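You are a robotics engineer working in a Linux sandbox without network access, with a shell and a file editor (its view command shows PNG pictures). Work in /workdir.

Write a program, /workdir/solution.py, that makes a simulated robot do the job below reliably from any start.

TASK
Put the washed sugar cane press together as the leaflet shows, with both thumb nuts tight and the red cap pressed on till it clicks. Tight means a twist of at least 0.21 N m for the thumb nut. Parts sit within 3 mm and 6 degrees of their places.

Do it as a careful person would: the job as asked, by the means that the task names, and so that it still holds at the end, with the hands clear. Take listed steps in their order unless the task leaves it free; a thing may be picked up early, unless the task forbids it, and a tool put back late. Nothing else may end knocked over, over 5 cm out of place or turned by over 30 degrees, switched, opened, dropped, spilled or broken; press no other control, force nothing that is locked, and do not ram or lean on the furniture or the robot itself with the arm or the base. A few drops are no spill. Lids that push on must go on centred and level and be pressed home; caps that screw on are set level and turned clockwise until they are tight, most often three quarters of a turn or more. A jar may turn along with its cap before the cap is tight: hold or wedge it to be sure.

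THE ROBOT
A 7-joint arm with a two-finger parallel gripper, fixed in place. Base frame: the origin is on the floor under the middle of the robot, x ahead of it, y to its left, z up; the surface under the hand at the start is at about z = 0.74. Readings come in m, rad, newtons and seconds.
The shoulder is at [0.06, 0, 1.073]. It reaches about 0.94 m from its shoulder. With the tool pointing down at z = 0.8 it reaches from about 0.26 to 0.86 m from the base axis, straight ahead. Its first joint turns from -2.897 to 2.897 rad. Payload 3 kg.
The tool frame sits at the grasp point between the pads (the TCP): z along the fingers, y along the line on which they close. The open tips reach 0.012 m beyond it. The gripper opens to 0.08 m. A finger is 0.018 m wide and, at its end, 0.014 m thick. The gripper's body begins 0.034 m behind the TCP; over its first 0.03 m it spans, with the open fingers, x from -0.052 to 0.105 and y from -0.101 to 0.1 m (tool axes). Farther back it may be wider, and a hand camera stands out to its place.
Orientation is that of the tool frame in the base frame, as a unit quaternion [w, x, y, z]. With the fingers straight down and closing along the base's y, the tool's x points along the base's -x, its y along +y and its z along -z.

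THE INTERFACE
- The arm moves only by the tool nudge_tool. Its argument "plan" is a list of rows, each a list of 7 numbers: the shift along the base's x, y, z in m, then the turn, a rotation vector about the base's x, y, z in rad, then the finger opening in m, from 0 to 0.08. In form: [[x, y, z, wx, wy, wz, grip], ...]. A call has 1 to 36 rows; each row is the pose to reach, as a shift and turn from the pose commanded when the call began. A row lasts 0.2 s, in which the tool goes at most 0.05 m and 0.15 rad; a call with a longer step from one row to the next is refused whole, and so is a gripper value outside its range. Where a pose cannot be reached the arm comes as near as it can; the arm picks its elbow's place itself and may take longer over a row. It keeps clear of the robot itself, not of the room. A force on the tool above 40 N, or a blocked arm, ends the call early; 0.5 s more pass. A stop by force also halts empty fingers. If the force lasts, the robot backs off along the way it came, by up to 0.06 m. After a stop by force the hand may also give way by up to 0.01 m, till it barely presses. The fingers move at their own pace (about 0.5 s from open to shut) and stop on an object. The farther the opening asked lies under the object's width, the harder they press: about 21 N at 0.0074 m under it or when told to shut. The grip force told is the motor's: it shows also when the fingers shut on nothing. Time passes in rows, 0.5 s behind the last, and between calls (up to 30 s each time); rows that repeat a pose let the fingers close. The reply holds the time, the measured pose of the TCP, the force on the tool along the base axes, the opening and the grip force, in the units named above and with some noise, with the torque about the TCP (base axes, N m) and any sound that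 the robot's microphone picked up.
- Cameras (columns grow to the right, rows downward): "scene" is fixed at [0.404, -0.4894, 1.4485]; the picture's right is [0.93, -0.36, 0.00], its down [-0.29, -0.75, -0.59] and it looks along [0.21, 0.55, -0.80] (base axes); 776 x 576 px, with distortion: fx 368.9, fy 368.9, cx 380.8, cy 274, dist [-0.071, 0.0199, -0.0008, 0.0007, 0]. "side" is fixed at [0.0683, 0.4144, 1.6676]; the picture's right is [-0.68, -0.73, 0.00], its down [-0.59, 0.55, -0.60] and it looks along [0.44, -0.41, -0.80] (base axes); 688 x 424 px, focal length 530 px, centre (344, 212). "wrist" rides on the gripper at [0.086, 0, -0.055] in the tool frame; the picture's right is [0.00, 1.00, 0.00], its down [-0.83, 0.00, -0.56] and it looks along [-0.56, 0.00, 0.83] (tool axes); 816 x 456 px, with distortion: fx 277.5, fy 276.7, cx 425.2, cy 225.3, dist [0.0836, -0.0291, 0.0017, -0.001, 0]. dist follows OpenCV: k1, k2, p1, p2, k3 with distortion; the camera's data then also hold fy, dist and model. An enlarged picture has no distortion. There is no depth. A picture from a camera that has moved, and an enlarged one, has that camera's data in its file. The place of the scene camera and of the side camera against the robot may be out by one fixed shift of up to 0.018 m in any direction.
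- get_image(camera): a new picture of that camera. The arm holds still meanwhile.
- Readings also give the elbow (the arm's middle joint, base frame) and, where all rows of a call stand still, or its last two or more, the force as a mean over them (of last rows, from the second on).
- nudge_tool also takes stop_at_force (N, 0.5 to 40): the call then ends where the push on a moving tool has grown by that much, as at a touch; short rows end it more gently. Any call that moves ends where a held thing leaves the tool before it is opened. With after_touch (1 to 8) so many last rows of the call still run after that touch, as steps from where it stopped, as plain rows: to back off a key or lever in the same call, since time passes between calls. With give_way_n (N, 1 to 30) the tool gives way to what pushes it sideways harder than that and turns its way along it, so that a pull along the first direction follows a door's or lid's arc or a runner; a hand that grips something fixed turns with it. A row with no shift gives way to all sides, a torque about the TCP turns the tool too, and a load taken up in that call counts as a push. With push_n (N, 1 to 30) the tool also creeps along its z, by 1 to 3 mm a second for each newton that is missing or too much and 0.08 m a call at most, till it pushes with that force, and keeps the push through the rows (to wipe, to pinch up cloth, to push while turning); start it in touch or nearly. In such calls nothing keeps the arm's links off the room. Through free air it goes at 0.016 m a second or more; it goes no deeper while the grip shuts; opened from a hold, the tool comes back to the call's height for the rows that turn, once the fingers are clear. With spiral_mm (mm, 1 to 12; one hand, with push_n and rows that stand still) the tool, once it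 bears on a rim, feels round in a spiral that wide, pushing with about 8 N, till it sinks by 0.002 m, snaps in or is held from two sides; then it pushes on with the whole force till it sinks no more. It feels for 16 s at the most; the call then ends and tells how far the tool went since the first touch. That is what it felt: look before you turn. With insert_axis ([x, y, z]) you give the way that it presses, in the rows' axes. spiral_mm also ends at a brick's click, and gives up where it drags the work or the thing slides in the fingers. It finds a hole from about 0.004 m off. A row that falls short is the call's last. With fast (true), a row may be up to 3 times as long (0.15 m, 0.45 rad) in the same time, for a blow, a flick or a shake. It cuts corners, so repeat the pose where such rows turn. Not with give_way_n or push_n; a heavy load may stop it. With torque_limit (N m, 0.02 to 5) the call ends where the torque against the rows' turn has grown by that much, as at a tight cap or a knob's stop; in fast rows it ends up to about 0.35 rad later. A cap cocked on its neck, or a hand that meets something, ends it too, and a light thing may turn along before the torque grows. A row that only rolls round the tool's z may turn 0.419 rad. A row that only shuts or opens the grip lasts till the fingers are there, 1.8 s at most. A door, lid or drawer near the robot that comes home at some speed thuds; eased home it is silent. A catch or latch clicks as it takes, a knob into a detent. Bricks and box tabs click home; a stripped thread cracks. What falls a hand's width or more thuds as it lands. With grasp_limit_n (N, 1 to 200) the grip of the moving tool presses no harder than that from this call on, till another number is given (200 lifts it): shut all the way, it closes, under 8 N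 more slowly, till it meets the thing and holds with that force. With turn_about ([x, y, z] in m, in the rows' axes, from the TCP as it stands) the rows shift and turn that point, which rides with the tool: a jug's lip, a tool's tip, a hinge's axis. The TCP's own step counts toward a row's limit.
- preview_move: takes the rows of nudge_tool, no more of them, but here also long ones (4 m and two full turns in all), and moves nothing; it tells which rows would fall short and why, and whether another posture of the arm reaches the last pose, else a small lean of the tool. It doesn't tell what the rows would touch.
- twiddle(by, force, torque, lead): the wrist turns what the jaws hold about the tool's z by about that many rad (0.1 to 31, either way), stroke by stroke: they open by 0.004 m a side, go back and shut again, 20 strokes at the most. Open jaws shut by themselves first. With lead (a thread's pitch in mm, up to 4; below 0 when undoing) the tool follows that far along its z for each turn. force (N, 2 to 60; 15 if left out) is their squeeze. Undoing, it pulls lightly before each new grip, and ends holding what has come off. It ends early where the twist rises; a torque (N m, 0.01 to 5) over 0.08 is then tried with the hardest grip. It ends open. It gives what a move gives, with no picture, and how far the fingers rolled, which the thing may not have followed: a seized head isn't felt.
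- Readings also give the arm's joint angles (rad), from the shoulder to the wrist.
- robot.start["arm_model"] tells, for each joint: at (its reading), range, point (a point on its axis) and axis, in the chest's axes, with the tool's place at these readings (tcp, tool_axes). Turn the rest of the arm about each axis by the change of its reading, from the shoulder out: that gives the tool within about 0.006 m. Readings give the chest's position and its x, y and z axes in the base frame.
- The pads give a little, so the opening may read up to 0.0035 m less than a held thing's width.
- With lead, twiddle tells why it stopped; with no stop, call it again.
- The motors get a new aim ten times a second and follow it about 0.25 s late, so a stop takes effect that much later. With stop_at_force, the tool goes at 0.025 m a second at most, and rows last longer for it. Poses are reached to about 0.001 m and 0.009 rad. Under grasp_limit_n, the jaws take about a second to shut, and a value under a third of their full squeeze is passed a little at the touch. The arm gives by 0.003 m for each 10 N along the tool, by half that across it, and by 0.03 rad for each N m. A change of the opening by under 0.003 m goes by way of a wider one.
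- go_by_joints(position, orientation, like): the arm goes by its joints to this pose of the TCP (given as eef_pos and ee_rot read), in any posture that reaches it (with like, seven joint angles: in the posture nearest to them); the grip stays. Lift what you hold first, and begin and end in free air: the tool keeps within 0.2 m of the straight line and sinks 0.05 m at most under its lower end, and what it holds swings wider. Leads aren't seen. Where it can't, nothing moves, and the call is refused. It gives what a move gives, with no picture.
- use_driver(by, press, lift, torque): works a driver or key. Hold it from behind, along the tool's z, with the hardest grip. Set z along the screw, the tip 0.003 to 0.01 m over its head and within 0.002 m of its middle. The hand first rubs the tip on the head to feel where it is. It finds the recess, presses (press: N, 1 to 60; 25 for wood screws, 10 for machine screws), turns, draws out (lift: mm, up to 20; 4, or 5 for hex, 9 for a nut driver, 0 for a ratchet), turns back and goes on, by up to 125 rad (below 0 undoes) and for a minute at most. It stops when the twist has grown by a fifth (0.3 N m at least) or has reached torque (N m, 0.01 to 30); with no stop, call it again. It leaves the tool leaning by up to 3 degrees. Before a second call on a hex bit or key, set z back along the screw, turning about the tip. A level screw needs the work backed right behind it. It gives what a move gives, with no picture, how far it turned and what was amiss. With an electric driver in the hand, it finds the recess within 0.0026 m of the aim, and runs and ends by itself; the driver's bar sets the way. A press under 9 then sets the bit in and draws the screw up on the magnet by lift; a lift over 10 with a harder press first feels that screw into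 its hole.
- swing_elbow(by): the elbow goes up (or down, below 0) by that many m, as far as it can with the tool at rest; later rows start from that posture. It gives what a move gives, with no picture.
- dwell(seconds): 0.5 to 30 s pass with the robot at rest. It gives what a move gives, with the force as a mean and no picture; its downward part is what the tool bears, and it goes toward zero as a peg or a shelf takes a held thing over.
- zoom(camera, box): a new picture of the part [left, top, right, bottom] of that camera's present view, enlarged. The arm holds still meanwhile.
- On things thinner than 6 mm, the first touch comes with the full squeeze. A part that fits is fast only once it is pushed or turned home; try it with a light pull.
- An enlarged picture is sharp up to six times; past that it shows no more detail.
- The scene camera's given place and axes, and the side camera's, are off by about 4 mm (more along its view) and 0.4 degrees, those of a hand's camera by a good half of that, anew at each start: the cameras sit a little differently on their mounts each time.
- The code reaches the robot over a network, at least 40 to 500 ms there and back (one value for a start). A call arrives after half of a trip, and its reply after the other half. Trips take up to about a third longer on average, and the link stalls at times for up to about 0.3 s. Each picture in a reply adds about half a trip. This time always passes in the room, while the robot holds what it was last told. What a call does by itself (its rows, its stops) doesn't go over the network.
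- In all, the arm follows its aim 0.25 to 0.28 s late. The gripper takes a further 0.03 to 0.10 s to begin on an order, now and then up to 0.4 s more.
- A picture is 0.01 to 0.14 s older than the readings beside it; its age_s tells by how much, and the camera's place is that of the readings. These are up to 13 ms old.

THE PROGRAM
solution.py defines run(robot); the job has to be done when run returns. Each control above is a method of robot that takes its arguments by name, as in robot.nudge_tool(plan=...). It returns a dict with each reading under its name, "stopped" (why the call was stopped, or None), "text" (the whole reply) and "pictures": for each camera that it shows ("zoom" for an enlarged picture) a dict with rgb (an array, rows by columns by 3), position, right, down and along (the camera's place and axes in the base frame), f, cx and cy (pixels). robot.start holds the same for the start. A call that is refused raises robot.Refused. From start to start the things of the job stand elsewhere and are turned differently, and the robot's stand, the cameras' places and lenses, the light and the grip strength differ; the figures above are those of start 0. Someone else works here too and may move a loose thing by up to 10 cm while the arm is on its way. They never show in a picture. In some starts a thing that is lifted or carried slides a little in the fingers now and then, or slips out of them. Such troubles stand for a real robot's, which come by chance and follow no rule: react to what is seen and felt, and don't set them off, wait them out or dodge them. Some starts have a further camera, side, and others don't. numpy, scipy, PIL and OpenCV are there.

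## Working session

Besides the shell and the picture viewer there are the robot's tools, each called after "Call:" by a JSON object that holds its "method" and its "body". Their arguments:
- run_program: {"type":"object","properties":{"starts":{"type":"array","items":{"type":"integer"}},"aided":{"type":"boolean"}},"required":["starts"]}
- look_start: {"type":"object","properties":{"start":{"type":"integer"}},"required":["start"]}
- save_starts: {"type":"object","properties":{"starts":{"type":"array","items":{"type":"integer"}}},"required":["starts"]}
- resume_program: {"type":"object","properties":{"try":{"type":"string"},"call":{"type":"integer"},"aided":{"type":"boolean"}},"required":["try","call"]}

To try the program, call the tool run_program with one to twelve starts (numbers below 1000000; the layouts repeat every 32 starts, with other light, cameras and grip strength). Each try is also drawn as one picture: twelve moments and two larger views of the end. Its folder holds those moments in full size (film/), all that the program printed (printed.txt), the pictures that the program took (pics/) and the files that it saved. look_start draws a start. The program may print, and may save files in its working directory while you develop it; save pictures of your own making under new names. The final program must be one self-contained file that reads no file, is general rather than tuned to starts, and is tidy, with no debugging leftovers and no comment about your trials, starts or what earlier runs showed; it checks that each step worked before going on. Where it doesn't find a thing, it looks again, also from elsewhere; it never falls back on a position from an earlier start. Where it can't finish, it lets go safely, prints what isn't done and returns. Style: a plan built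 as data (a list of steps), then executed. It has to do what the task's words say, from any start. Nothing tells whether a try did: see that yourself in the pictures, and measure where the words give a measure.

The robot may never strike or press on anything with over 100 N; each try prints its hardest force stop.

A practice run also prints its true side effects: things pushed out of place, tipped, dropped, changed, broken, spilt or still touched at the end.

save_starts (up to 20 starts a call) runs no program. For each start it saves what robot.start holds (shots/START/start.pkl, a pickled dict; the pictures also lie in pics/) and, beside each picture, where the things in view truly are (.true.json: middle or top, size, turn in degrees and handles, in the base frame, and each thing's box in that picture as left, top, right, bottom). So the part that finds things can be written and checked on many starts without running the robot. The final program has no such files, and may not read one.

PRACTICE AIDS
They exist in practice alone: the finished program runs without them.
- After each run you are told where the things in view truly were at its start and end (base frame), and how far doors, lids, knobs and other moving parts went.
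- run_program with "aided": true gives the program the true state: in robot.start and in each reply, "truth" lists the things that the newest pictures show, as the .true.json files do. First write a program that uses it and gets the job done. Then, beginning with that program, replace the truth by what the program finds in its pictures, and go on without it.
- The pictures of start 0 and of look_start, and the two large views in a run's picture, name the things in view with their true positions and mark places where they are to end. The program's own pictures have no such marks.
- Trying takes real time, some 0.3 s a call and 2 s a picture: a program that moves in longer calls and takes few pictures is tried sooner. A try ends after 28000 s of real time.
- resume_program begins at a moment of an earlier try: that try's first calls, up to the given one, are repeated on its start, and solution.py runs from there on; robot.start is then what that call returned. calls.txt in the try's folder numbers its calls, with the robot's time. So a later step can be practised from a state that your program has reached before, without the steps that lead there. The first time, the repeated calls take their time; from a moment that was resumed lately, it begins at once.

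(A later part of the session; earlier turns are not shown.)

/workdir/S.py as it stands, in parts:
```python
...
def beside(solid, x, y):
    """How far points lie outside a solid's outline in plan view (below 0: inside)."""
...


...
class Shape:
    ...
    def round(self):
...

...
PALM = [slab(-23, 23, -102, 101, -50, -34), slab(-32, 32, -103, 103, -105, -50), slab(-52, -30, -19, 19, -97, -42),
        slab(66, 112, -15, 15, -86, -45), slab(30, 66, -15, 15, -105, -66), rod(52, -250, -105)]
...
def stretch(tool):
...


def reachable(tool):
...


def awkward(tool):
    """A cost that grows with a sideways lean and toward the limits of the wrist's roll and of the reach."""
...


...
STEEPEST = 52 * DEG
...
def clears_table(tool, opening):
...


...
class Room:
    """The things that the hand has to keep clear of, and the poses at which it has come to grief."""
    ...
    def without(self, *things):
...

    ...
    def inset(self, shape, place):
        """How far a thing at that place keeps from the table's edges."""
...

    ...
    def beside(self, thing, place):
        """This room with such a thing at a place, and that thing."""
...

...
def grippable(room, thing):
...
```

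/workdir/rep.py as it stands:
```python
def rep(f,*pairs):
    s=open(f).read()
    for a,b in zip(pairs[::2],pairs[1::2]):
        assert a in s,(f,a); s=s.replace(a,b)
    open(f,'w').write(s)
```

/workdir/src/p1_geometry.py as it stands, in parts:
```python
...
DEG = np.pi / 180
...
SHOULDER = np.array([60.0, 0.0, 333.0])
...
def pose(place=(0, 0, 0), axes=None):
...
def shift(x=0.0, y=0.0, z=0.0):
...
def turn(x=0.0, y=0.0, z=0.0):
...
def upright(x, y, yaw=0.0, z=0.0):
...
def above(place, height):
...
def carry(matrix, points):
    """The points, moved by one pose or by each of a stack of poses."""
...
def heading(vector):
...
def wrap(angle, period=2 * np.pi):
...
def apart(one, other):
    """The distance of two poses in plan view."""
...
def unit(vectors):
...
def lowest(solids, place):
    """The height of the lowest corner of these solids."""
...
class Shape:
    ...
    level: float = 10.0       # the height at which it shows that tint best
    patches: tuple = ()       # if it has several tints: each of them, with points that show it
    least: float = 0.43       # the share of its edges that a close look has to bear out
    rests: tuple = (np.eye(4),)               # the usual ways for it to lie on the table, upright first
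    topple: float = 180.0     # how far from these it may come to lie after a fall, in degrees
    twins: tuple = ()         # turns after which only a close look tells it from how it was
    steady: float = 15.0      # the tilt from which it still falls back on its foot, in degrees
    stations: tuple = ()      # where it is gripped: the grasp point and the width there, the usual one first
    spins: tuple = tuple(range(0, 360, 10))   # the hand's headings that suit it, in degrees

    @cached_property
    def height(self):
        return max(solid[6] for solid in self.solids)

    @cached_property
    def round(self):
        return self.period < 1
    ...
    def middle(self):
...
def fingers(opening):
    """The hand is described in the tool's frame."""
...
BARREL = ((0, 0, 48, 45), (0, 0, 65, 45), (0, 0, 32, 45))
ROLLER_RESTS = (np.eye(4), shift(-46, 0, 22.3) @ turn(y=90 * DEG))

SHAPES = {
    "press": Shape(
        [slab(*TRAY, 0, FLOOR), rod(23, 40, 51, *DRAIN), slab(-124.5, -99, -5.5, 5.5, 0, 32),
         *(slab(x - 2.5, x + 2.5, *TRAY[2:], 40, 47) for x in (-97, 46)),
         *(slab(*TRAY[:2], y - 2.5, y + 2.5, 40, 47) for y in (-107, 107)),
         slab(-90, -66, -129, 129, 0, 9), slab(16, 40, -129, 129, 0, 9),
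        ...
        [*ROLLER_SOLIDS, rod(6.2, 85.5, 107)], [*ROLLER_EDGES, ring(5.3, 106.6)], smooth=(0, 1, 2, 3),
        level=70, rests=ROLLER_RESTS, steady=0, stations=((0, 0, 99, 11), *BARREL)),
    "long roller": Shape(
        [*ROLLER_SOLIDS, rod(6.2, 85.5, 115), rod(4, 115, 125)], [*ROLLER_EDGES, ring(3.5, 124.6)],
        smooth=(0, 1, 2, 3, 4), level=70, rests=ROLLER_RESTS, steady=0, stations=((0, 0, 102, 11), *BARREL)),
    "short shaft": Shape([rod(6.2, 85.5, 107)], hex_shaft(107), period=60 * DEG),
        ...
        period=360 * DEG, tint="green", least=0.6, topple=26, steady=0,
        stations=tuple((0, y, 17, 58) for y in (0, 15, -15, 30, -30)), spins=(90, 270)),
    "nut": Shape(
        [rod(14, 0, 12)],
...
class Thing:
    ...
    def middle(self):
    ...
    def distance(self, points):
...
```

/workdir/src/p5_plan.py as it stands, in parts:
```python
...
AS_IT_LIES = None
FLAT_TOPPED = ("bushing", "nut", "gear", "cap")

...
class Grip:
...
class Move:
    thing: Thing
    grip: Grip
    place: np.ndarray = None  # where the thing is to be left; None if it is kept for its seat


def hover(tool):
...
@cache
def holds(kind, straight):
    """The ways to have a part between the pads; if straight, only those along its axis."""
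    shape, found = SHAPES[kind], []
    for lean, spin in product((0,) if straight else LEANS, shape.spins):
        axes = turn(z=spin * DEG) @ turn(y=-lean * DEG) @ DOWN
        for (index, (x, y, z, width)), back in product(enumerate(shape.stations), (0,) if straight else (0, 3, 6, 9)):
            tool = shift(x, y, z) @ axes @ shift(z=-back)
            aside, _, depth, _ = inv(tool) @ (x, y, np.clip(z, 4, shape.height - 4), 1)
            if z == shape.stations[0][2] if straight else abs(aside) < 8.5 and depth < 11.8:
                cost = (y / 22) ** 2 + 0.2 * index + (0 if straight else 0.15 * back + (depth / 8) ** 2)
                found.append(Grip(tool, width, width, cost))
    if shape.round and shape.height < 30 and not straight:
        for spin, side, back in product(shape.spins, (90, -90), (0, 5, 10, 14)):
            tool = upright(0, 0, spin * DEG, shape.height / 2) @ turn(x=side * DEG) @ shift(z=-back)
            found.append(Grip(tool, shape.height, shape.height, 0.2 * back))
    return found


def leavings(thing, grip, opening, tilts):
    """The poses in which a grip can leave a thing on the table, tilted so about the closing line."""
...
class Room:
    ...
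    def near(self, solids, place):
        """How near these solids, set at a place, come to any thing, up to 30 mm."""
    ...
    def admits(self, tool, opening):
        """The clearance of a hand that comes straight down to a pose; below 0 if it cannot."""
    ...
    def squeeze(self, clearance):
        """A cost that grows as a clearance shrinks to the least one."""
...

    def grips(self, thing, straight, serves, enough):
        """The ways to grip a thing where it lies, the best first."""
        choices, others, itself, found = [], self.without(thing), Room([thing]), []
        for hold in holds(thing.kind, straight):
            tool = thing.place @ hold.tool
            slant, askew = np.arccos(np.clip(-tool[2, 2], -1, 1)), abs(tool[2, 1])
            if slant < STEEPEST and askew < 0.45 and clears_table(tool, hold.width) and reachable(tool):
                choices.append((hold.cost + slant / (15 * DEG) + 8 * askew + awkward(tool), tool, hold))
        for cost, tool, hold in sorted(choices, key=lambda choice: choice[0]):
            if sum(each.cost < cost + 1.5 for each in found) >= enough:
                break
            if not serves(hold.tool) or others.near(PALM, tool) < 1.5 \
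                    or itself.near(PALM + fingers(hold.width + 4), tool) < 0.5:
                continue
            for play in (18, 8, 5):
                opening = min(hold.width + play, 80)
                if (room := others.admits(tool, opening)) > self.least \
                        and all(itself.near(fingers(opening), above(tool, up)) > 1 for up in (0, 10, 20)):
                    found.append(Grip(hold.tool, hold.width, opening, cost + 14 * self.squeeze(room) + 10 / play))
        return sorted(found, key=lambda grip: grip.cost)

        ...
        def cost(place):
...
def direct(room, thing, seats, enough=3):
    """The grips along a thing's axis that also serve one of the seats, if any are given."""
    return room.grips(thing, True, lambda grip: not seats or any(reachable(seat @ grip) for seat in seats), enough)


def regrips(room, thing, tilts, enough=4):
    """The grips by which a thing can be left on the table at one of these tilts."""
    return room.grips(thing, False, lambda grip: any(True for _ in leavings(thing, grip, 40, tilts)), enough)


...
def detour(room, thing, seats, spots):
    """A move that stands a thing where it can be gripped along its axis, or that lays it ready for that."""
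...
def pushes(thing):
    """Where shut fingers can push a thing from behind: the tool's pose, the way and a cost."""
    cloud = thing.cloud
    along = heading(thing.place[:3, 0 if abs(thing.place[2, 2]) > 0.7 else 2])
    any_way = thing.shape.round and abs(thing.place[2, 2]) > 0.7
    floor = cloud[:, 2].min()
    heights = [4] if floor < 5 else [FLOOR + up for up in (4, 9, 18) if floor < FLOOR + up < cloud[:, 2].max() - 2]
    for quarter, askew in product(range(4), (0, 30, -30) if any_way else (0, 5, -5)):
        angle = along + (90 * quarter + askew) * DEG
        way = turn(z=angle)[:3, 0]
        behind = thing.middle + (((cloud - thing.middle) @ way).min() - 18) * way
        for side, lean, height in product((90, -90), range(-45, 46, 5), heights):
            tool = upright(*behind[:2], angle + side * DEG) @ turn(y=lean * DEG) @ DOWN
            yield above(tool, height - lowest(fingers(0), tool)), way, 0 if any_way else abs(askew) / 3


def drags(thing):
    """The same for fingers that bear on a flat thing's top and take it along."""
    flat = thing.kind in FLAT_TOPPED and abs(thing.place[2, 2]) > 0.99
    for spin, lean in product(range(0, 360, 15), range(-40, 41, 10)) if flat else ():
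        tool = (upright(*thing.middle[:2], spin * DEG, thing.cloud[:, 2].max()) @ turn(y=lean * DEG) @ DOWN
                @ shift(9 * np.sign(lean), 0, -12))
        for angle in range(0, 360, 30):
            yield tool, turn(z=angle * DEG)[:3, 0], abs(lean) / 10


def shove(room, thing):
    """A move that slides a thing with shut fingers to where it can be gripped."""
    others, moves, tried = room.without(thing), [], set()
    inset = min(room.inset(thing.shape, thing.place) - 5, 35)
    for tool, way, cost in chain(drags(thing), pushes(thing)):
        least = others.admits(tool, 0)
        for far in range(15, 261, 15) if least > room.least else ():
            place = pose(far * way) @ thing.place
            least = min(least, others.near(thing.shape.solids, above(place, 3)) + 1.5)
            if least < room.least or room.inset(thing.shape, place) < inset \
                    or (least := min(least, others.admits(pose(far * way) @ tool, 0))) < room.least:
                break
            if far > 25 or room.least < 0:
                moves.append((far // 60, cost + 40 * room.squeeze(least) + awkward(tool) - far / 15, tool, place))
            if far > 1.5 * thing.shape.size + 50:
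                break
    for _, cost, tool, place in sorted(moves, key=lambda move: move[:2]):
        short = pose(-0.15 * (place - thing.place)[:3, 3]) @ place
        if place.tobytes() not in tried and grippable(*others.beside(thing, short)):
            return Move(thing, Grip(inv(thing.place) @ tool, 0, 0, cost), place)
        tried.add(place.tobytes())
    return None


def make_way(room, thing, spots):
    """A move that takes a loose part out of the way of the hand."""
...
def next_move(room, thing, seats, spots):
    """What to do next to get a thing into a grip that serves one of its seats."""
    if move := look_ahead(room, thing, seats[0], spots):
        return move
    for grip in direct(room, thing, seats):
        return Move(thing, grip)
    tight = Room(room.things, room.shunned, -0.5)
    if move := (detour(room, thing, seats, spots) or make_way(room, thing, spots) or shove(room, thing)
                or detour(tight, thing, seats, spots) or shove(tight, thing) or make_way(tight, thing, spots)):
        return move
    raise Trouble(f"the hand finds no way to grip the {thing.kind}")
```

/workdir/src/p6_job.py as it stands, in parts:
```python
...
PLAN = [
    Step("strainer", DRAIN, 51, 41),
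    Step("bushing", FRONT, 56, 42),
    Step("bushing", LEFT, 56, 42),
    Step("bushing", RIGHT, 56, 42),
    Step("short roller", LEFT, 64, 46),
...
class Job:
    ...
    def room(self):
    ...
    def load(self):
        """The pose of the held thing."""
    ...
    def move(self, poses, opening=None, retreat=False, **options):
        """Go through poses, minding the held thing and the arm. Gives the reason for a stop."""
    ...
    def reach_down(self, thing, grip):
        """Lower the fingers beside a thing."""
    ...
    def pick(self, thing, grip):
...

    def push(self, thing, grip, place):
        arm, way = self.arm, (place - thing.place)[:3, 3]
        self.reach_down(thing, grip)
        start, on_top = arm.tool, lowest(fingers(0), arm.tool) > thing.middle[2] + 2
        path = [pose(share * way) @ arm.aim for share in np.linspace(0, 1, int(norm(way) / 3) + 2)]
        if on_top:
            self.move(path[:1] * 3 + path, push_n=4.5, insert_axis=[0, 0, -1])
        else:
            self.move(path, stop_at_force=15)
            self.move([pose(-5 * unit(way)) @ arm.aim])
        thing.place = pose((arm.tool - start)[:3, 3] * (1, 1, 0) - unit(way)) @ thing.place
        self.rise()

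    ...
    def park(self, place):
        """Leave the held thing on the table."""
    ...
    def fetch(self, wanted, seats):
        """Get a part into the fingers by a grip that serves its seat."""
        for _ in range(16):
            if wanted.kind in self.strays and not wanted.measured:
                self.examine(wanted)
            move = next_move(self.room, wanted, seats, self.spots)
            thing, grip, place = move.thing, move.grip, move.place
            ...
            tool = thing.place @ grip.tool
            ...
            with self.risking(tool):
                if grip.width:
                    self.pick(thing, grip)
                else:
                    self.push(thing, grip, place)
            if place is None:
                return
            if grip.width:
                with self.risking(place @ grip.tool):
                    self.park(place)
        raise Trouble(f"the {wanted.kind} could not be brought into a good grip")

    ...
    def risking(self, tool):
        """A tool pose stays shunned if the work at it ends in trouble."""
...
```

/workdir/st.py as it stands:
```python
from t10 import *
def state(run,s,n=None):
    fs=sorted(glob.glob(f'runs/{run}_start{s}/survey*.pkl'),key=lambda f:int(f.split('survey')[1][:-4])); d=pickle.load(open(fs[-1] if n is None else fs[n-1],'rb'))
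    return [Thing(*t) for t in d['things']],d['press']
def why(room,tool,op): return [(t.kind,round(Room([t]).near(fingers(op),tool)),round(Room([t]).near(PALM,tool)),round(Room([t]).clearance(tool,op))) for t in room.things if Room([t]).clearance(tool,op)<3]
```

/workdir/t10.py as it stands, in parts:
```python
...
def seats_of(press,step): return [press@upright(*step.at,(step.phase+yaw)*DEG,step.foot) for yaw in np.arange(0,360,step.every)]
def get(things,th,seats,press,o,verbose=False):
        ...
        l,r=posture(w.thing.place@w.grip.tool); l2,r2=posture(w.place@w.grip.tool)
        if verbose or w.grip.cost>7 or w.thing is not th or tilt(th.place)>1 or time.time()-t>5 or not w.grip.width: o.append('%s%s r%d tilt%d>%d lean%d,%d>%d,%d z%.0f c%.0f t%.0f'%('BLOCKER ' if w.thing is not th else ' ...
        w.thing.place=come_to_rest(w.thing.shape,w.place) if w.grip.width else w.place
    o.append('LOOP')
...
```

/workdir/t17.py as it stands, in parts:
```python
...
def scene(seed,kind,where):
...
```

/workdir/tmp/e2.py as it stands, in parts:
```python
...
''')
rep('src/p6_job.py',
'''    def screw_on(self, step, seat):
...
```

```bash
cd /workdir && export OMP_NUM_THREADS=1 OPENBLAS_NUM_THREADS=1 && cat > tmp/e1.py <<'E'
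from rep import rep
rep('src/p1_geometry.py',
"""    spins: tuple = tuple(range(0, 360, 10))""",
"""    ends: tuple = ()          # the same where a grip is too far off its middle to lift it
    spins: tuple = tuple(range(0, 360, 10))""",
"""ROLLER_RESTS = (""","""STUB = ((0, 0, 3, 14), (0, 0, 8, 14))
ROLLER_RESTS = (""",
"stations=((0, 0, 99, 11), *BARREL)),","stations=((0, 0, 99, 11), *BARREL), ends=STUB),",
"stations=((0, 0, 102, 11), *BARREL)),","stations=((0, 0, 102, 11), *BARREL), ends=STUB),",
"""        stations=tuple((0, y, 17, 58) for y in (0, 15, -15, 30, -30)), spins=(90, 270)),""",
"""        stations=tuple((0, y, 17, 58) for y in (0, 15, -15, 30, -30)),
        ends=tuple((0, y, 17, 58) for y in (50, -50, 70, -70, 90, -90)), spins=(90, 270)),""")
rep('src/p5_plan.py',
"""    place: np.ndarray = None  # where the thing is to be left; None if it is kept for its seat
""","""    place: np.ndarray = None  # where the thing is to be left; None if it is kept for its seat
    slid: bool = False        # whether it is slid there, not lifted
""",
'''def holds(kind, straight):
    """The ways to have a part between the pads; if straight, only those along its axis."""
    shape, found = SHAPES[kind], []
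''','''def holds(kind, straight=False, anywhere=False):
    """The ways to have a part between the pads; if straight, only those along its axis."""
    shape, found = SHAPES[kind], []
    stations = shape.stations + shape.ends * anywhere
''',
"product(enumerate(shape.stations), (0,)","product(enumerate(stations), (0,)",
'''    def grips(self, thing, straight, serves, enough):
        """The ways to grip a thing where it lies, the best first."""''',
'''    def grips(self, thing, holds, serves, enough):
        """Those of the holds by which a thing can be gripped where it lies, the best first."""''',
"        for hold in holds(thing.kind, straight):","        for hold in holds:",
"""    return room.grips(thing, True, lambda grip: not seats or any(reachable(seat @ grip) for seat in seats), enough)""",
"""    return room.grips(thing, holds(thing.kind, straight=True),
                      lambda grip: not seats or any(reachable(seat @ grip) for seat in seats), enough)""",
"""    return room.grips(thing, False, lambda grip: any(True for _ in leavings(thing, grip, 40, tilts)), enough)""",
"""    return room.grips(thing, holds(thing.kind), lambda grip: any(True for _ in leavings(thing, grip, 40, tilts)),
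                      enough)""",
'''    """Where shut fingers can push a thing from behind: the tool's pose, the way and a cost."""''',
'''    """Where shut fingers can push a thing from behind, each as a grip and a way to go."""''',
"""            yield above(tool, height - lowest(fingers(0), tool)), way, 0 if any_way else abs(askew) / 3
""","""            tool = above(tool, height - lowest(fingers(0), tool))
            yield Grip(inv(thing.place) @ tool, 0, 0, 0 if any_way else abs(askew) / 3), way
""",
"""        for angle in range(0, 360, 30):
            yield tool, turn(z=angle * DEG)[:3, 0], abs(lean) / 10


def shove(room, thing):
    \"\"\"A move that slides a thing with shut fingers to where it can be gripped.\"\"\"
""","""        yield from product([Grip(inv(thing.place) @ tool, 0, 0, abs(lean) / 10)], COMPASS)


def tows(room, thing):
    \"\"\"The same for fingers that grip a thing wherever they can.\"\"\"
    return product(room.grips(thing, holds(thing.kind, anywhere=True), lambda grip: True, 8)[:8], COMPASS)


def shove(room, thing, towed=False):
    \"\"\"A move that slides a thing to where it can be gripped and lifted.\"\"\"
""",
"""    for tool, way, cost in chain(drags(thing), pushes(thing)):
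        least = others.admits(tool, 0)
""","""    overlap = min(others.near(thing.shape.solids, above(thing.place, 3)), 0) if towed else 0
    for grip, way in tows(room, thing) if towed else chain(drags(thing), pushes(thing)):
        tool = thing.place @ grip.tool
        least = others.admits(tool, grip.opening)
""",
"others.near(thing.shape.solids, above(place, 3)) + 1.5)","others.near(thing.shape.solids, above(place, 3)) + 1.5 - overlap)",
"others.admits(pose(far * way) @ tool, 0)))","others.admits(pose(far * way) @ tool, grip.opening)))",
"moves.append((far // 60, cost + 40 * room.squeeze(least) + awkward(tool) - far / 15, tool, place))",
"moves.append((far // 60, grip.cost + 40 * room.squeeze(least) + awkward(tool) - far / 15, grip, place))",
"    for _, cost, tool, place in sorted(moves","    for _, _, grip, place in sorted(moves",
"return Move(thing, Grip(inv(thing.place) @ tool, 0, 0, cost), place)","return Move(thing, grip, place, slid=True)",
"""                or detour(tight, thing, seats, spots) or shove(tight, thing) or make_way(tight, thing, spots)):""",
"""                or detour(tight, thing, seats, spots) or shove(tight, thing) or make_way(tight, thing, spots)
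                or shove(tight, thing, towed=True)):""",
"""FLAT_TOPPED = (""","""COMPASS = [turn(z=angle * DEG)[:3, 0] for angle in range(0, 360, 30)]
FLAT_TOPPED = (""")
rep('src/p6_job.py',
"""    def push(self, thing, grip, place):
        arm, way = self.arm, (place - thing.place)[:3, 3]
        self.reach_down(thing, grip)
""","""    def slide(self, thing, grip, place):
        \"\"\"Tow a thing in the fingers, or take it along under or before the shut ones.\"\"\"
        arm, way = self.arm, (place - thing.place)[:3, 3]
        self.reach_down(thing, grip)
""",
"""        if on_top:
            self.move(path[:1] * 3""","""        if grip.width:
            arm.grip(0)
            self.move(path, stop_at_force=15)
            arm.grip(grip.opening)
        elif on_top:
            self.move(path[:1] * 3""",
"""                if grip.width:
                    self.pick(thing, grip)
                else:
                    self.push(thing, grip, place)
            if place is None:
                return
            if grip.width:
                with self.risking(place @ grip.tool):
                    self.park(place)
""","""                if move.slid:
                    self.slide(thing, grip, place)
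                else:
                    self.pick(thing, grip)
            if place is None:
                return
            if not move.slid:
                with self.risking(place @ grip.tool):
                    self.park(place)
""")
E
python3 - <<'E'
import sys; sys.path.insert(0,'/workdir')
exec(open('/workdir/tmp/e1.py').read())
E
grep -n "\.push\|grips(" src/*.py scen_*.py | cut -c1-140; python3 build.py lib
sed -i "s/'' if w.grip.width else 'SHOVE %d '/'' if not w.slid else ('TOW %d ' if w.grip.width else 'SHOVE %d ')/; s/come_to_rest(w.thing.shape,w.place) if w.grip.width else w.place/come_to_rest(w.thing.shape,w.place) if not w.slid else w.place/" t10.py
cat > tmp/d1.py <<'E'
import sys; sys.path.insert(0,'.')
from st import *
def test(run,s,n):
    things,press=state(run,s,2)
    m,kind,place=pickle.load(open(f'runs/{run}_start{s}/hunt{n}.pkl','rb'))['fits'][0]
    th=min((t for t in things if t.kind==kind and not t.fixed),key=lambda t:apart(t.place,place))
    th.place=place
    step=[p for p in PLAN if p.kind==kind][0]; o=[]
    g=get(things,th,seats_of(press,step),press,o,True); print(s,g is not None,o)
test('027',163,6); test('027',175,3)
E
timeout 300 python3 tmp/d1.py
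```

```text
src/p5_plan.py:169:    def grips(self, thing, holds, serves, enough):
src/p5_plan.py:221:    return room.grips(thing, holds(thing.kind, straight=True),
src/p5_plan.py:225:def regrips(room, thing, tilts, enough=4):
src/p5_plan.py:227:    return room.grips(thing, holds(thing.kind), lambda grip: any(True for _ in leavings(thing, grip, 40, tilts)),
src/p5_plan.py:244:            return regrips(*moved, earlier, 1) if earlier else direct(*moved, seats, 1)
src/p5_plan.py:246:        for grip in regrips(room, thing, tilts)[:4]:
src/p5_plan.py:255:    return bool(direct(room, thing, [], 1) or regrips(room, thing, [*chain(*stages(thing))], 1))
src/p5_plan.py:286:    return product(room.grips(thing, holds(thing.kind, anywhere=True), lambda grip: True, 8)[:8], COMPASS)
163 False ['BLOCKER gear r694 tilt0>0 lean0,0>0,0 z14 c5 t3', 'plate STUCK r478 [-160.  222.] t3']
175 False ['short roller STUCK r872 [230. 526.] t3']
```

```bash
cd /workdir && export OMP_NUM_THREADS=1 OPENBLAS_NUM_THREADS=1 && cat > tmp/d2.py <<'E'
import sys; sys.path.insert(0,'.')
from st import *
def test(run,s,n):
    things,press=state(run,s,2)
    m,kind,place=pickle.load(open(f'runs/{run}_start{s}/hunt{n}.pkl','rb'))['fits'][0]
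    th=min((t for t in things if t.kind==kind and not t.fixed),key=lambda t:apart(t.place,place))
    th.place=place
    room=Room(things,least=-0.5); others=room.without(th)
    print(s,'low',lowest(th.shape.solids,place),'inset',room.inset(th.shape,place),'near',[(t.kind,round(Room([t]).near(th.shape.solids,place))) for t in others.things if Room([t]).near(th.shape.solids,place)<20])
    hs=holds(kind,anywhere=True); R=[]
    for h in hs:
        tool=place@h.tool
        slant, askew = np.arccos(np.clip(-tool[2, 2], -1, 1)), abs(tool[2, 1])
        if slant<STEEPEST and askew<0.45 and clears_table(tool,h.width): R.append((stretch(tool),reachable(tool),h,tool,slant,askew))
    R.sort(key=lambda r:r[0]); print(len(hs),len(R),sum(r[1] for r in R))
    for r in R[:6]: print(round(r[0]),r[1],r[2].tool[:3,3].round(),np.degrees(r[4]).round(),round(r[5],2),why(others,r[3],r[2].width+5))
    g=room.grips(th,hs,lambda g:True,8); print(len(g),[(x.tool[:3,3].round().tolist(),round(x.cost,1)) for x in g[:8]])
test('027',163,6); test('027',175,3)
E
timeout 300 python3 tmp/d2.py
```

```text
163 low -0.4463381697027202 inset 9.087389663935596 near [('crank', -6), ('long roller', -6)]
2442 78 78
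310 True [ 0. 91. 20.] 30.0 0.3 [('long roller', 11, 2, 2)]
310 True [ 0. 91. 20.] 30.0 0.3 [('long roller', 11, -3, -3)]
316 True [ 0. 91. 20.] 26.0 0.3 [('long roller', 11, -1, -1)]
316 True [ 0. 91. 20.] 26.0 0.3 [('long roller', 11, -1, -1)]
323 True [ 0. 71. 20.] 30.0 0.3 [('long roller', 4, -8, -8)]
323 True [ 0. 71. 20.] 30.0 0.3 [('long roller', 4, -8, -8)]
0 []
175 low 0.6206360671863678 inset 26.860782924721548 near []
39744 1846 0
716 False [-7.  1. -3.] 42.0 0.29 []
717 False [-8.  1. -1.] 34.0 0.29 []
717 False [-8.  1. -2.] 34.0 0.29 []
718 False [-5.  1. -1.] 42.0 0.29 []
719 False [-7.  1.  2.] 42.0 0.29 []
719 False [-5.  1.  0.] 34.0 0.29 []
0 []
```

View /workdir/runs/027_start163/hunt6.jpg

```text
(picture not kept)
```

```bash
cd /workdir && export OMP_NUM_THREADS=1 OPENBLAS_NUM_THREADS=1 && sed -i 's/state(run,s,2)/state(run,s,3)/' tmp/d1.py tmp/d2.py && sed -i "s/; test('027',175,3)//" tmp/d2.py tmp/d1.py && timeout 300 python3 tmp/d2.py; timeout 300 python3 tmp/d1.py
```

```text
163 low -0.4463381697027202 inset 9.087389663935596 near [('crank', -6), ('long roller', -6)]
2442 78 78
310 True [ 0. 91. 20.] 30.0 0.3 [('long roller', 11, 2, 2)]
310 True [ 0. 91. 20.] 30.0 0.3 [('long roller', 11, -3, -3)]
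316 True [ 0. 91. 20.] 26.0 0.3 [('long roller', 11, -1, -1)]
316 True [ 0. 91. 20.] 26.0 0.3 [('long roller', 11, -1, -1)]
323 True [ 0. 71. 20.] 30.0 0.3 [('long roller', 5, -8, -8)]
323 True [ 0. 71. 20.] 30.0 0.3 [('long roller', 5, -8, -8)]
0 []
163 False ['BLOCKER gear r694 tilt0>0 lean0,0>0,0 z14 c5 t3', 'plate STUCK r478 [-160.  222.] t3']
```

```bash
cd /workdir && export OMP_NUM_THREADS=1 OPENBLAS_NUM_THREADS=1 && sed -i 's/state(run,s,3)/state(run,s)/' tmp/d1.py tmp/d2.py && timeout 300 python3 tmp/d2.py; timeout 300 python3 tmp/d1.py
```

```text
163 low -0.4463381697027202 inset 9.087389663935596 near [('crank', 1)]
2442 78 78
310 True [ 0. 91. 20.] 30.0 0.3 []
310 True [ 0. 91. 20.] 30.0 0.3 []
316 True [ 0. 91. 20.] 26.0 0.3 []
316 True [ 0. 91. 20.] 26.0 0.3 []
323 True [ 0. 71. 20.] 30.0 0.3 []
323 True [ 0. 71. 20.] 30.0 0.3 []
7 [([0.0, 51.0, 20.0], np.float64(16.9)), ([0.0, 51.0, 20.0], np.float64(17.1)), ([0.0, 71.0, 20.0], np.float64(21.3)), ([0.0, 71.0, 20.0], np.float64(21.5)), ([0.0, 91.0, 20.0], np.float64(28.0)), ([0.0, 91.0, 20.0], np.float64(28.3)), ([-0.0, 89.0, 20.0], np.float64(29.5))]
163 False ['plate STUCK r478 [-160.  222.] t10']
```

```bash
cd /workdir && export OMP_NUM_THREADS=1 OPENBLAS_NUM_THREADS=1 && cat >> tmp/d2.py <<'E'
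things,press=state('027',163)
m,kind,place=pickle.load(open(f'runs/027_start163/hunt6.pkl','rb'))['fits'][0]
th=[t for t in things if t.kind=='plate'][0]; th.place=place
room=Room(things,least=-0.5); others=room.without(th)
g=room.grips(th,holds(kind,anywhere=True),lambda g:True,8)[0]
for way in COMPASS:
    o=[]
    for far in (15,45,75):
        p=pose(far*way)@place; r,t=others.beside(th,p)
        o.append((round(others.near(th.shape.solids,above(p,3))),round(room.inset(th.shape,p)),round(others.admits(p@g.tool,g.opening)),grippable(r,t)))
    print(way.round(1),o)
for h in holds('plate',True)[:4]:
    tool=place@h.tool; print(tool[:3,3].round(),lowest(fingers(63),tool),lowest(fingers(58),tool))
E
timeout 300 python3 tmp/d2.py | tail -16
```

```text
[1. 0. 0.] [(10, 20, -5, False), (19, 41, -8, False), (-1, 62, -8, False)]
[0.9 0.5 0. ] [(3, 24, -6, False), (7, 53, -8, False), (-5, 82, -2, False)]
[0.5 0.9 0. ] [(-2, 24, -5, False), (-6, 53, -8, False), (-6, 82, -3, False)]
[0. 1. 0.] [(-6, 20, -1, False), (-6, 41, -1, False), (-6, 62, -5, False)]
[-0.5  0.9  0. ] [(-6, 13, 4, False), (-6, 21, 7, False), (-6, 28, -5, False)]
[-0.9  0.5  0. ] [(-6, 5, 10, False), (-6, -3, 20, False), (-6, -10, 30, False)]
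[-1.  0.  0.] [(-6, -2, 10, False), (-6, -23, 25, False), (-6, -44, 30, False)]
[-0.9 -0.5  0. ] [(0, -5, 11, False), (-5, -34, 28, False), (-6, -63, 30, False)]
[-0.5 -0.9  0. ] [(6, -5, 11, False), (15, -34, 30, False), (25, -63, 30, False)]
[-0. -1.  0.] [(12, -2, 12, False), (26, -23, 30, False), (23, -44, 30, False)]
[ 0.5 -0.9  0. ] [(15, 5, 8, False), (16, -3, 9, False), (3, -10, 15, False)]
[ 0.9 -0.5  0. ] [(15, 13, 0, False), (17, 21, -8, False), (3, 29, -8, False)]
[280. 427.  25.] -0.16558140994571602 0.5831855588358792
[268. 418.  25.] -0.09492421506901749 0.6538427537125777
[291. 437.  25.] -0.23623860482241454 0.5125283639591807
[257. 408.  25.] -0.024267020192315414 0.7244999485892798
```

```bash
cd /workdir && export OMP_NUM_THREADS=1 OPENBLAS_NUM_THREADS=1 && cat >> tmp/d2.py <<'E'
print('---')
p=pose(45*COMPASS[8])@place; r,t=others.beside(th,p); it=Room([t])
for h in holds('plate'):
    tool=p@h.tool; slant, askew = np.arccos(np.clip(-tool[2, 2], -1, 1)), abs(tool[2, 1])
    if slant<STEEPEST and askew<.45 and clears_table(tool,58) and reachable(tool):
        print(h.tool[:3,3].round(),round(np.degrees(slant)),'serves',any(True for _ in leavings(t,h.tool,40,[0])),'itself',round(it.near(PALM+fingers(62),tool),1),'adm',[round(others.admits(tool,o),1) for o in (76,66,63)],[[round(it.near(fingers(o),above(tool,up)),1) for up in (0,10,20)] for o in (76,66)])
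E
timeout 300 python3 tmp/d2.py | sed -n '/---/,$p' | head -24
```

```text
---
[ 0.  1. 20.] 26 serves True itself 2.0 adm [-1.0, -1.0, -1.0] [[np.float64(9.0), np.float64(6.9), np.float64(13.0)], [np.float64(4.0), np.float64(3.6), np.float64(12.7)]]
[ 0. 16. 20.] 26 serves True itself 2.0 adm [-1.0, -1.0, -1.0] [[np.float64(9.0), np.float64(7.0), np.float64(13.1)], [np.float64(4.0), np.float64(3.8), np.float64(12.8)]]
[  0. -14.  20.] 26 serves True itself 2.0 adm [-1.0, -1.0, -1.0] [[np.float64(9.0), np.float64(6.8), np.float64(13.0)], [np.float64(4.0), np.float64(3.4), np.float64(12.6)]]
[ 0. 31. 20.] 26 serves True itself 2.0 adm [-1.0, -1.0, -1.0] [[np.float64(9.0), np.float64(7.1), np.float64(13.2)], [np.float64(4.0), np.float64(3.9), np.float64(12.9)]]
[-0. -1. 20.] 27 serves True itself 2.0 adm [-1.0, -1.0, -1.0] [[np.float64(9.0), np.float64(6.9), np.float64(13.0)], [np.float64(4.0), np.float64(3.6), np.float64(12.7)]]
[-0. 14. 20.] 27 serves True itself 2.0 adm [-1.0, -1.0, -1.0] [[np.float64(9.0), np.float64(6.8), np.float64(13.0)], [np.float64(4.0), np.float64(3.4), np.float64(12.6)]]
[-0. 29. 20.] 27 serves True itself 2.0 adm [-1.0, -1.0, -1.0] [[np.float64(9.0), np.float64(6.7), np.float64(12.9)], [np.float64(4.0), np.float64(3.2), np.float64(12.6)]]
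[ 0.  1. 20.] 23 serves True itself 2.0 adm [-1.0, -1.0, -1.0] [[np.float64(9.0), np.float64(7.3), np.float64(13.7)], [np.float64(4.0), np.float64(4.2), np.float64(13.4)]]
[ 0. 16. 20.] 23 serves True itself 2.0 adm [-1.0, -1.0, -1.0] [[np.float64(9.0), np.float64(7.4), np.float64(13.8)], [np.float64(4.0), np.float64(4.4), np.float64(13.5)]]
[  0. -14.  20.] 23 serves True itself 2.0 adm [-1.0, -1.0, -1.0] [[np.float64(9.0), np.float64(7.2), np.float64(13.6)], [np.float64(4.0), np.float64(4.1), np.float64(13.3)]]
[ 0. 31. 20.] 23 serves True itself 2.0 adm [-1.0, -1.0, -1.0] [[np.float64(9.0), np.float64(7.4), np.float64(13.8)], [np.float64(4.0), np.float64(4.5), np.float64(13.5)]]
[  0. -29.  20.] 23 serves True itself 2.0 adm [-1.0, -1.0, -1.0] [[np.float64(9.0), np.float64(7.1), np.float64(13.5)], [np.float64(4.0), np.float64(4.0), np.float64(13.2)]]
[-0. -1. 20.] 23 serves True itself 2.0 adm [-1.0, -1.0, -1.0] [[np.float64(9.0), np.float64(7.3), np.float64(13.7)], [np.float64(4.0), np.float64(4.2), np.float64(13.3)]]
[-0. 14. 20.] 23 serves True itself 2.0 adm [-1.0, -1.0, -1.0] [[np.float64(9.0), np.float64(7.2), np.float64(13.6)], [np.float64(4.0), np.float64(4.1), np.float64(13.2)]]
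[ -0. -16.  20.] 23 serves True itself 2.0 adm [-1.0, -1.0, -1.0] [[np.float64(9.0), np.float64(7.3), np.float64(13.8)], [np.float64(4.0), np.float64(4.3), np.float64(13.4)]]
[-0. 29. 20.] 23 serves True itself 2.0 adm [-1.0, -1.0, -1.0] [[np.float64(9.0), np.float64(7.1), np.float64(13.5)], [np.float64(4.0), np.float64(4.0), np.float64(13.2)]]
[ -0. -31.  20.] 23 serves True itself 2.0 adm [-1.0, -1.0, -1.0] [[np.float64(9.0), np.float64(7.4), np.float64(13.9)], [np.float64(4.0), np.float64(4.5), np.float64(13.5)]]
[-0. -1. 20.] 23 serves True itself 2.0 adm [-1.0, -1.0, -1.0] [[np.float64(9.0), np.float64(7.3), np.float64(13.7)], [np.float64(4.0), np.float64(4.2), np.float64(13.3)]]
[-0. 14. 20.] 23 serves True itself 2.0 adm [-1.0, -1.0, -1.0] [[np.float64(9.0), np.float64(7.2), np.float64(13.6)], [np.float64(4.0), np.float64(4.1), np.float64(13.2)]]
[ -0. -16.  20.] 23 serves True itself 2.0 adm [-1.0, -1.0, -1.0] [[np.float64(9.0), np.float64(7.3), np.float64(13.8)], [np.float64(4.0), np.float64(4.3), np.float64(13.4)]]
[-0. 29. 20.] 23 serves True itself 2.0 adm [-1.0, -1.0, -1.0] [[np.float64(9.0), np.float64(7.1), np.float64(13.5)], [np.float64(4.0), np.float64(4.0), np.float64(13.2)]]
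[ -0. -31.  20.] 23 serves True itself 2.0 adm [-1.0, -1.0, -1.0] [[np.float64(9.0), np.float64(7.4), np.float64(13.9)], [np.float64(4.0), np.float64(4.5), np.float64(13.5)]]
[ 0.  1. 20.] 23 serves True itself 2.0 adm [-1.0, -1.0, -1.0] [[np.float64(9.0), np.float64(7.3), np.float64(13.7)], [np.float64(4.0), np.float64(4.2), np.float64(13.4)]]
```

```bash
cd /workdir && export OMP_NUM_THREADS=1 OPENBLAS_NUM_THREADS=1 && cat >> tmp/d2.py <<'E'
print('+++')
for h in holds('plate'):
    tool=p@h.tool; slant=np.arccos(np.clip(-tool[2, 2], -1, 1))
    if slant<19*DEG and abs(h.tool[1,3])<5: print(h.tool[:3,3].round(),round(np.degrees(slant)),[round(lowest(fingers(o),tool),1) for o in (58,63,66)],round(lowest(PALM,tool),1),[reachable(above(tool,u)) for u in (0,60,120)],round(others.admits(tool,63),1))
E
timeout 300 python3 tmp/d2.py | sed -n '/+++/,$p' | head -24 | sed 's/np.float64//g; s/np.True_/T/g'
```

```text
+++
[ 0.  0. 17.] 18 [(-0.0), (-0.8), (-1.2)] 24.9 [T, T, T] -1.0
[ 0.  0. 17.] 18 [(-0.1), (-0.9), (-1.3)] 25.0 [T, T, T] -1.0
[ 0.  0. 17.] 17 [(0.6), (-0.2), (-0.6)] 26.7 [T, T, T] -1.0
[ 0.  0. 17.] 17 [(0.6), (-0.2), (-0.6)] 27.0 [T, T, T] -1.0
[ 0.  0. 17.] 18 [(-0.1), (-0.9), (-1.3)] 24.7 [T, T, T] -1.0
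[ 0.  0. 17.] 18 [(-0.0), (-0.8), (-1.2)] 25.2 [T, T, T] -1.0
```

```bash
cd /workdir && export OMP_NUM_THREADS=1 OPENBLAS_NUM_THREADS=1 && python3 - <<'E'
from rep import rep
rep('src/p1_geometry.py',
"""        stations=tuple((0, y, 17, 58) for y in (0, 15, -15, 30, -30)),
        ends=tuple((0, y, 17, 58) for y in (50, -50, 70, -70, 90, -90)), spins=(90, 270)),""",
"""        stations=tuple((0, y, z, 58) for z in (17, 19.5) for y in (0, 15, -15, 30, -30)),
        ends=tuple((0, y, z, 58) for y in (50, -50, 70, -70, 90, -90) for z in (17, 19.5)), spins=(90, 270)),""")
E
python3 build.py lib; timeout 300 python3 tmp/d1.py
cat > tmp/d3.py <<'E'
# plate fallen on other parts; rollers lying far
import sys; sys.path.insert(0,'.')
from t17 import *
from scipy.optimize import minimize
def lean_plate(seed):
    things,th,press,step,info=scene(seed,'plate','table'); rng=np.random.default_rng(seed+999)
    loose=[t for t in things if t is not th and t.kind in ('gear','nut','cap','crank','holder') and 380<norm((t.middle-SHOULDER)[:2])<750]
    for _ in range(300):
        o=loose[rng.integers(len(loose))]; base=upright(*(o.middle[:2]+rng.uniform(-60,60,2)),rng.uniform(0,6.28))
        pts=np.vstack([t.cloud for t in things if t is not th and apart(t.place,base)<330]); loc=carry(inv(base),pts)
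        under=loc[(abs(loc[:,0])<29)&(abs(loc[:,1])<105)]
        if not len(under) or under[:,2].max()>25 or under[:,2].max()<8: continue
        near=loc[(abs(loc[:,0])<30.5)&(abs(loc[:,1])<106.5)]
        if near[:,2].max()>25: continue
        from scipy.optimize import linprog
        P=np.vstack([under,[[x,y,0] for x in (-29,29) for y in (-105,105)]])
        r=linprog([1,0,0],A_ub=-np.c_[np.ones(len(P)),P[:,:2]],b_ub=-P[:,2],bounds=[(None,None)]*3); z,a,b=r.x
        n=unit(np.array([-a,-b,1])); ax=np.cross((0,0,1),n); ang=np.arccos(n[2])
        if ang>26*DEG: continue
        th.place=base@shift(z=z+.3)@turn(*unit(ax)*ang)
        if Room(things).inset(th.shape,th.place)>5: return things,th,press,step,(o.kind,round(np.degrees(ang)),round(z))
def far_roller(seed):
    things,th,press,step,info=scene(seed,'short roller','table'); rng=np.random.default_rng(seed+5)
    for _ in range(3000):
        r,az=rng.uniform(840,930),rng.uniform(-1,2); rest=th.shape.rests[1]
        th.place=upright(60+r*np.cos(az),r*np.sin(az),rng.uniform(0,6.28))@rest
        if Room(things).inset(th.shape,th.place)>5 and min(o.distance(th.cloud).min() for o in things if o is not th)>1: return things,th,press,step,(round(r),round(np.degrees(wrap(heading(th.place[:3,2])-az))))
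f={'p':lean_plate,'r':far_roller}[sys.argv[1]]; ok=n=0; out=[]
for seed in range(int(sys.argv[2]),int(sys.argv[3])):
    sc=f(seed)
    if not sc: continue
    things,th,press,step,info=sc; o=[]; t=time.time(); g=get(things,th,seats_of(press,step),press,o,True); n+=1; ok+=g is not None
    out.append('%d:%s%s%s(%ds)'%(seed,str(info).replace(' ',''),''.join(x[0] if x[0].isupper() else 'm' if 'STUCK' not in x else '' for x in o),'' if g is not None else '!!',time.time()-t))
print(ok,n,*out)
E
(timeout 500 python3 tmp/d3.py p 0 30 > tmp/o1 2>&1 &  timeout 500 python3 tmp/d3.py r 0 24 > tmp/o2 2>&1; wait); cat tmp/o1 tmp/o2
```

```text
163 True ['plate r478 tilt17>0 lean-16,6>0,0 z20 c12 t1']
29 30 0:('holder',10,17)B(7s) 1:('gear',0,14)B(1s) 2:('holder',10,17)BB(4s) 3:('gear',1,15)B(2s) 4:('cap',17,9)Bm(6s) 5:('gear',11,14)(0s) 6:('cap',19,10)m(1s) 7:('nut',17,9)m(2s) 8:('gear',9,12)(0s) 9:('nut',17,9)BBm(4s) 10:('gear',18,9)m(1s) 11:('gear',6,11)(0s) 12:('gear',7,13)B(5s) 13:('gear',0,14)B(1s) 14:('gear',8,11)BB(4s) 15:('gear',6,16)T(7s) 16:('gear',8,14)B(5s) 17:('nut',2,12)(0s) 18:('holder',13,20)!!(6s) 19:('holder',0,21)(0s) 20:('gear',1,15)(0s) 21:('cap',3,6)BB(3s) 22:('gear',0,14)(0s) 23:('holder',11,18)(0s) 24:('cap',7,13)B(5s) 25:('nut',6,10)B(1s) 26:('gear',9,12)BB(4s) 27:('holder',0,21)B(2s) 28:('cap',0,16)B(5s) 29:('nut',7,11)(0s)
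11 24 0:(903,-92)B!!(10s) 1:(908,3)B!!(3s) 2:(854,-32)Bmm(6s) 3:(879,32)mm(5s) 4:(879,-3)Bmm(9s) 5:(902,66)!!(2s) 6:(843,6)mm(1s) 7:(856,80)mm(1s) 8:(860,-137)BB!!(21s) 9:(917,144)!!(2s) 10:(928,-133)!!(2s) 11:(891,17)Bmm(5s) 12:(873,159)B!!(8s) 13:(876,35)Bmm(3s) 14:(910,77)!!(2s) 15:(887,13)mm(2s) 16:(878,23)Bmm(6s) 17:(917,-68)!!(2s) 18:(846,88)mm(2s) 19:(870,-166)m(0s) 20:(929,-34)BB!!(18s) 21:(856,93)!!(2s) 22:(925,53)!!(2s) 23:(911,-65)!!(2s)
```

```bash
cd /workdir && export OMP_NUM_THREADS=1 OPENBLAS_NUM_THREADS=1 && sed '/^f={/,$d' tmp/d3.py > tmp/d4.py && cat >> tmp/d4.py <<'E'
from st import why
for seed in (0,1,5,8,9,10,12,14,17,20,21,22,23):
    things,th,press,step,info=far_roller(seed); room=Room(things,least=-0.5); others=room.without(th)
    hs=holds(th.kind,anywhere=True); R=[]
    for h in hs:
        tool=th.place@h.tool
        slant, askew = np.arccos(np.clip(-tool[2, 2], -1, 1)), abs(tool[2, 1])
        if slant<STEEPEST and askew<0.45 and clears_table(tool,h.width): R.append((stretch(tool),reachable(tool),h,tool,slant,askew))
    R.sort(key=lambda r:r[0]); r=R[0]
    g=room.grips(th,hs,lambda g:True,8)
    print(seed,info,carry(inv(press),th.middle[None])[0,:2].round(),sum(r[1] for r in R),round(r[0]),why(others,r[3],r[2].width+5),len(g),[x.tool[:3,3].round().tolist() for x in g[:2]])
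E
timeout 400 python3 tmp/d4.py
```

```text
0 (903, -92) [300. 320.] 0 758 [] 0 []
1 (908, 3) [ 335. -123.] 104 686 [('press', 30, 30, -34), ('bushing', 30, 30, -13), ('leaflet', 19, -5, -5)] 0 []
5 (902, 66) [ 94. 444.] 0 731 [('holder', 15, -4, -4)] 0 []
8 (860, -137) [ 330. -141.] 60 651 [('leaflet', 22, -7, -7)] 0 []
9 (917, 144) [333. 157.] 19 698 [('press', 30, 30, -6), ('leaflet', 30, -7, -7)] 0 []
10 (928, -133) [117. 462.] 0 721 [('holder', 4, -7, -7)] 0 []
12 (873, 159) [ 265. -278.] 242 648 [('press', 30, 30, -14), ('leaflet', -2, -8, -8)] 0 []
14 (910, 77) [289. 304.] 0 755 [] 0 []
17 (917, -68) [122. 434.] 0 749 [('holder', 9, -1, -1)] 0 []
20 (929, -34) [268. 484.] 0 716 [('long roller', 30, -14, -14)] 0 []
21 (856, 93) [ 258. -190.] 0 711 [('leaflet', 7, -7, -7)] 0 []
22 (925, 53) [ 113. -523.] 0 733 [] 0 []
23 (911, -65) [363.  53.] 0 738 [('long roller', 30, 30, 2), ('leaflet', 30, -4, -4)] 0 []
```

```bash
cd /workdir && export OMP_NUM_THREADS=1 OPENBLAS_NUM_THREADS=1 && cp -r src tmp/src_tow && cp src_bak_s10b/p1_geometry.py src_bak_s10b/p5_plan.py src_bak_s10b/p6_job.py src/ && python3 - <<'E'
from rep import rep
rep('src/p1_geometry.py',
"""        stations=tuple((0, y, 17, 58) for y in (0, 15, -15, 30, -30)), spins=(90, 270)),""",
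"""        stations=tuple((0, y, z, 58) for z in (17, 19.5) for y in (0, 15, -15, 30, -30)), spins=(90, 270)),""")
E
sed -i "s/'' if not w.slid else ('TOW %d ' if w.grip.width else 'SHOVE %d ')/'' if w.grip.width else 'SHOVE %d '/; s/come_to_rest(w.thing.shape,w.place) if not w.slid else w.place/come_to_rest(w.thing.shape,w.place) if w.grip.width else w.place/" t10.py
diff -r src src_bak_s10b; python3 build.py lib; python3 tmp/d1.py
cat summ.py; for s in 161 173 174; do echo == $s; grep -n -B3 -A2 "force on the tool\|40 N\|limit" runs/027_start$s/log.txt | cut -c1-220 | head -16; done
```

```text
diff -r src/p1_geometry.py src_bak_s10b/p1_geometry.py
326c326
<         stations=tuple((0, y, z, 58) for z in (17, 19.5) for y in (0, 15, -15, 30, -30)), spins=(90, 270)),
---
>         stations=tuple((0, y, 17, 58) for y in (0, 15, -15, 30, -30)), spins=(90, 270)),
163 True ['plate r478 tilt17>0 lean-16,6>0,0 z20 c12 t1']
import sys,glob,re
for d in sorted(glob.glob(f'runs/{sys.argv[1]}_start*'),key=lambda d:int(d.split('start')[1])):
    L=open(d+'/log.txt').read().splitlines(); step=''; o=[]
    for l in L:
        if l.startswith('STEP'): step=l.split()[1]
        if l.startswith('TROUBLE'): o.append('[%s]%s'%(step,l[8:].replace('the ','')))
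        if l.startswith('DROP '): o.append('DROP'+l.split('[')[1][:-1].replace(' ',''))
        m=re.search(r'passed its limit at (\d+)',l)
        if m: o.append('[%s]STOP%s'%(step,m.group(1)))
        if 'leant on' in l: o.append('[%s]LEANT'%step)
    G=[int(x) for l in L for x in re.findall(r' G(\d+) ',l)]
    tw=''.join('T' if 'asked for' in l else '.' for l in L if ' tw ' in l)
    ck=[float(l.split()[2]) for l in L if re.match(r' +fit\d+ check',l)]
    print(d.split('start')[1],'L%d'%(int(d.split('start')[1])%32),'last',step,'G%s'%(sorted(G)[len(G)//2] if G else '-'),tw,'minchk %.2f'%min(ck or [0]),'moves',sum(l.startswith(' grip') and not l.endswith('False') for l in L)//2,'|','; '.join(o),'|',(open(d+"/printed.txt").read().strip().splitlines() or [""])[-1][:60])
== 161
183-   #146 t371 nu 3 stop_=8 (518.7 368.3 85.6 roll 115.8 lean 0.6,-4.1) w45.9 F1,-0,0.0 T-0.01,0.02,0.00 q0.2,0.5,-1.7 
184-   #147 t372 nu 2 (517.4 369.2 85.8 roll 115.7 lean 0.6,-4.1) w45.9 F-0,0,0.7 T0.01,-0.05,-0.02 q0.2,0.5,-1.7 
185-   #148 t374 nu 6 stop_=6 (516.2 369.1 62.3 roll 115.6 lean 0.6,-4.1) w45.9 F0,-0,-0.9 T0.01,-0.04,0.00 q0.2,0.4,-1.7 
186:   #149 t375 nu 3 (516.1 368.5 62.3 roll 115.6 lean 0.5,-4.0) w32.3 G29 F0,-1,0.5 T0.04,0.05,0.00 q0.2,0.4,-1.7 stopped in row 1: the force on the tool passed its limit at 40 N (the readings are from after the stop)
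187-   #150 t376 nu 3 (516.1 368.5 62.3 roll 115.6 lean 0.5,-4.0) w46.0 F-0,0,0.2 T0.01,0.01,0.04 q0.2,0.4,-1.7 
188-TROUBLE the fingers did not close on the bushing
== 173
274-   #233 t625 nu 2 (574.9 16.5 85.8 roll -31.3 lean -0.2,0.4) w26.3 G25 F-0,0,-0.3 T0.03,0.01,0.00 q-0.2,0.2,0.7 
275-   #234 t626 nu 2 (575.3 16.0 86.9 roll -31.2 lean -0.2,0.4) w26.3 G25 F-0,-0,0.2 T0.04,0.02,-0.05 q-0.2,0.2,0.7 
276-   #235 t628 nu 15 stop_=8 (575.8 15.4 80.2 roll -31.1 lean -0.2,0.4) w26.3 G25 F-0,3,1.3 T0.07,0.03,-0.02 q-0.2,0.2,0.7 stopped in row 8: force
277:   #236 t630 nu 3 push_=10 spira=3.5 (575.0 15.8 68.6 roll -31.2 lean -0.2,0.4) w26.3 G25 F-1,0,0.3 T0.00,-0.06,0.01 q-0.2,0.2,0.7 the tool went since the first touch: [-0.0006, 0.0006, -0.0115] | stopped in row 3: t
278- height 42.91 42
279-   #237 t632 nu 2 (575.0 15.8 68.6 roll -31.2 lean -0.2,0.4) w36.0 F1,1,0.7 T0.02,-0.01,0.01 q-0.2,0.2,0.7 
== 174
443-   #311 t1176 nu 3 (501.6 526.0 159.8 roll 60.2 lean -0.0,0.2) w53.4 G28 F-1,0,-1.6 T0.01,-0.04,-0.01 q0.5,0.4,-0.9 
444-   #312 t1180 nu 12 stop_=8 (502.3 526.2 145.1 roll 60.3 lean -0.0,0.1) w53.4 G28 F-0,-1,1.0 T0.01,-0.06,0.03 q0.5,0.4,-0.9 
445- height 132.34 133
446:   #313 t1181 nu 2 (502.2 526.1 144.9 roll 60.3 lean -0.0,0.2) w61.2 F-0,2,-0.7 T0.00,-0.02,-0.01 q0.5,0.4,-0.9 stopped in row 1: the force on the tool passed its limit at 40 N (the readings are from after the stop)
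447-   #314 t1183 nu 3 (501.9 526.9 180.3 roll 60.2 lean -0.0,0.1) w61.2 F0,-0,-0.2 T-0.02,0.01,0.02 q0.5,0.4,-0.9 
448-   skew [0.03, -0.3, 0.28]
```

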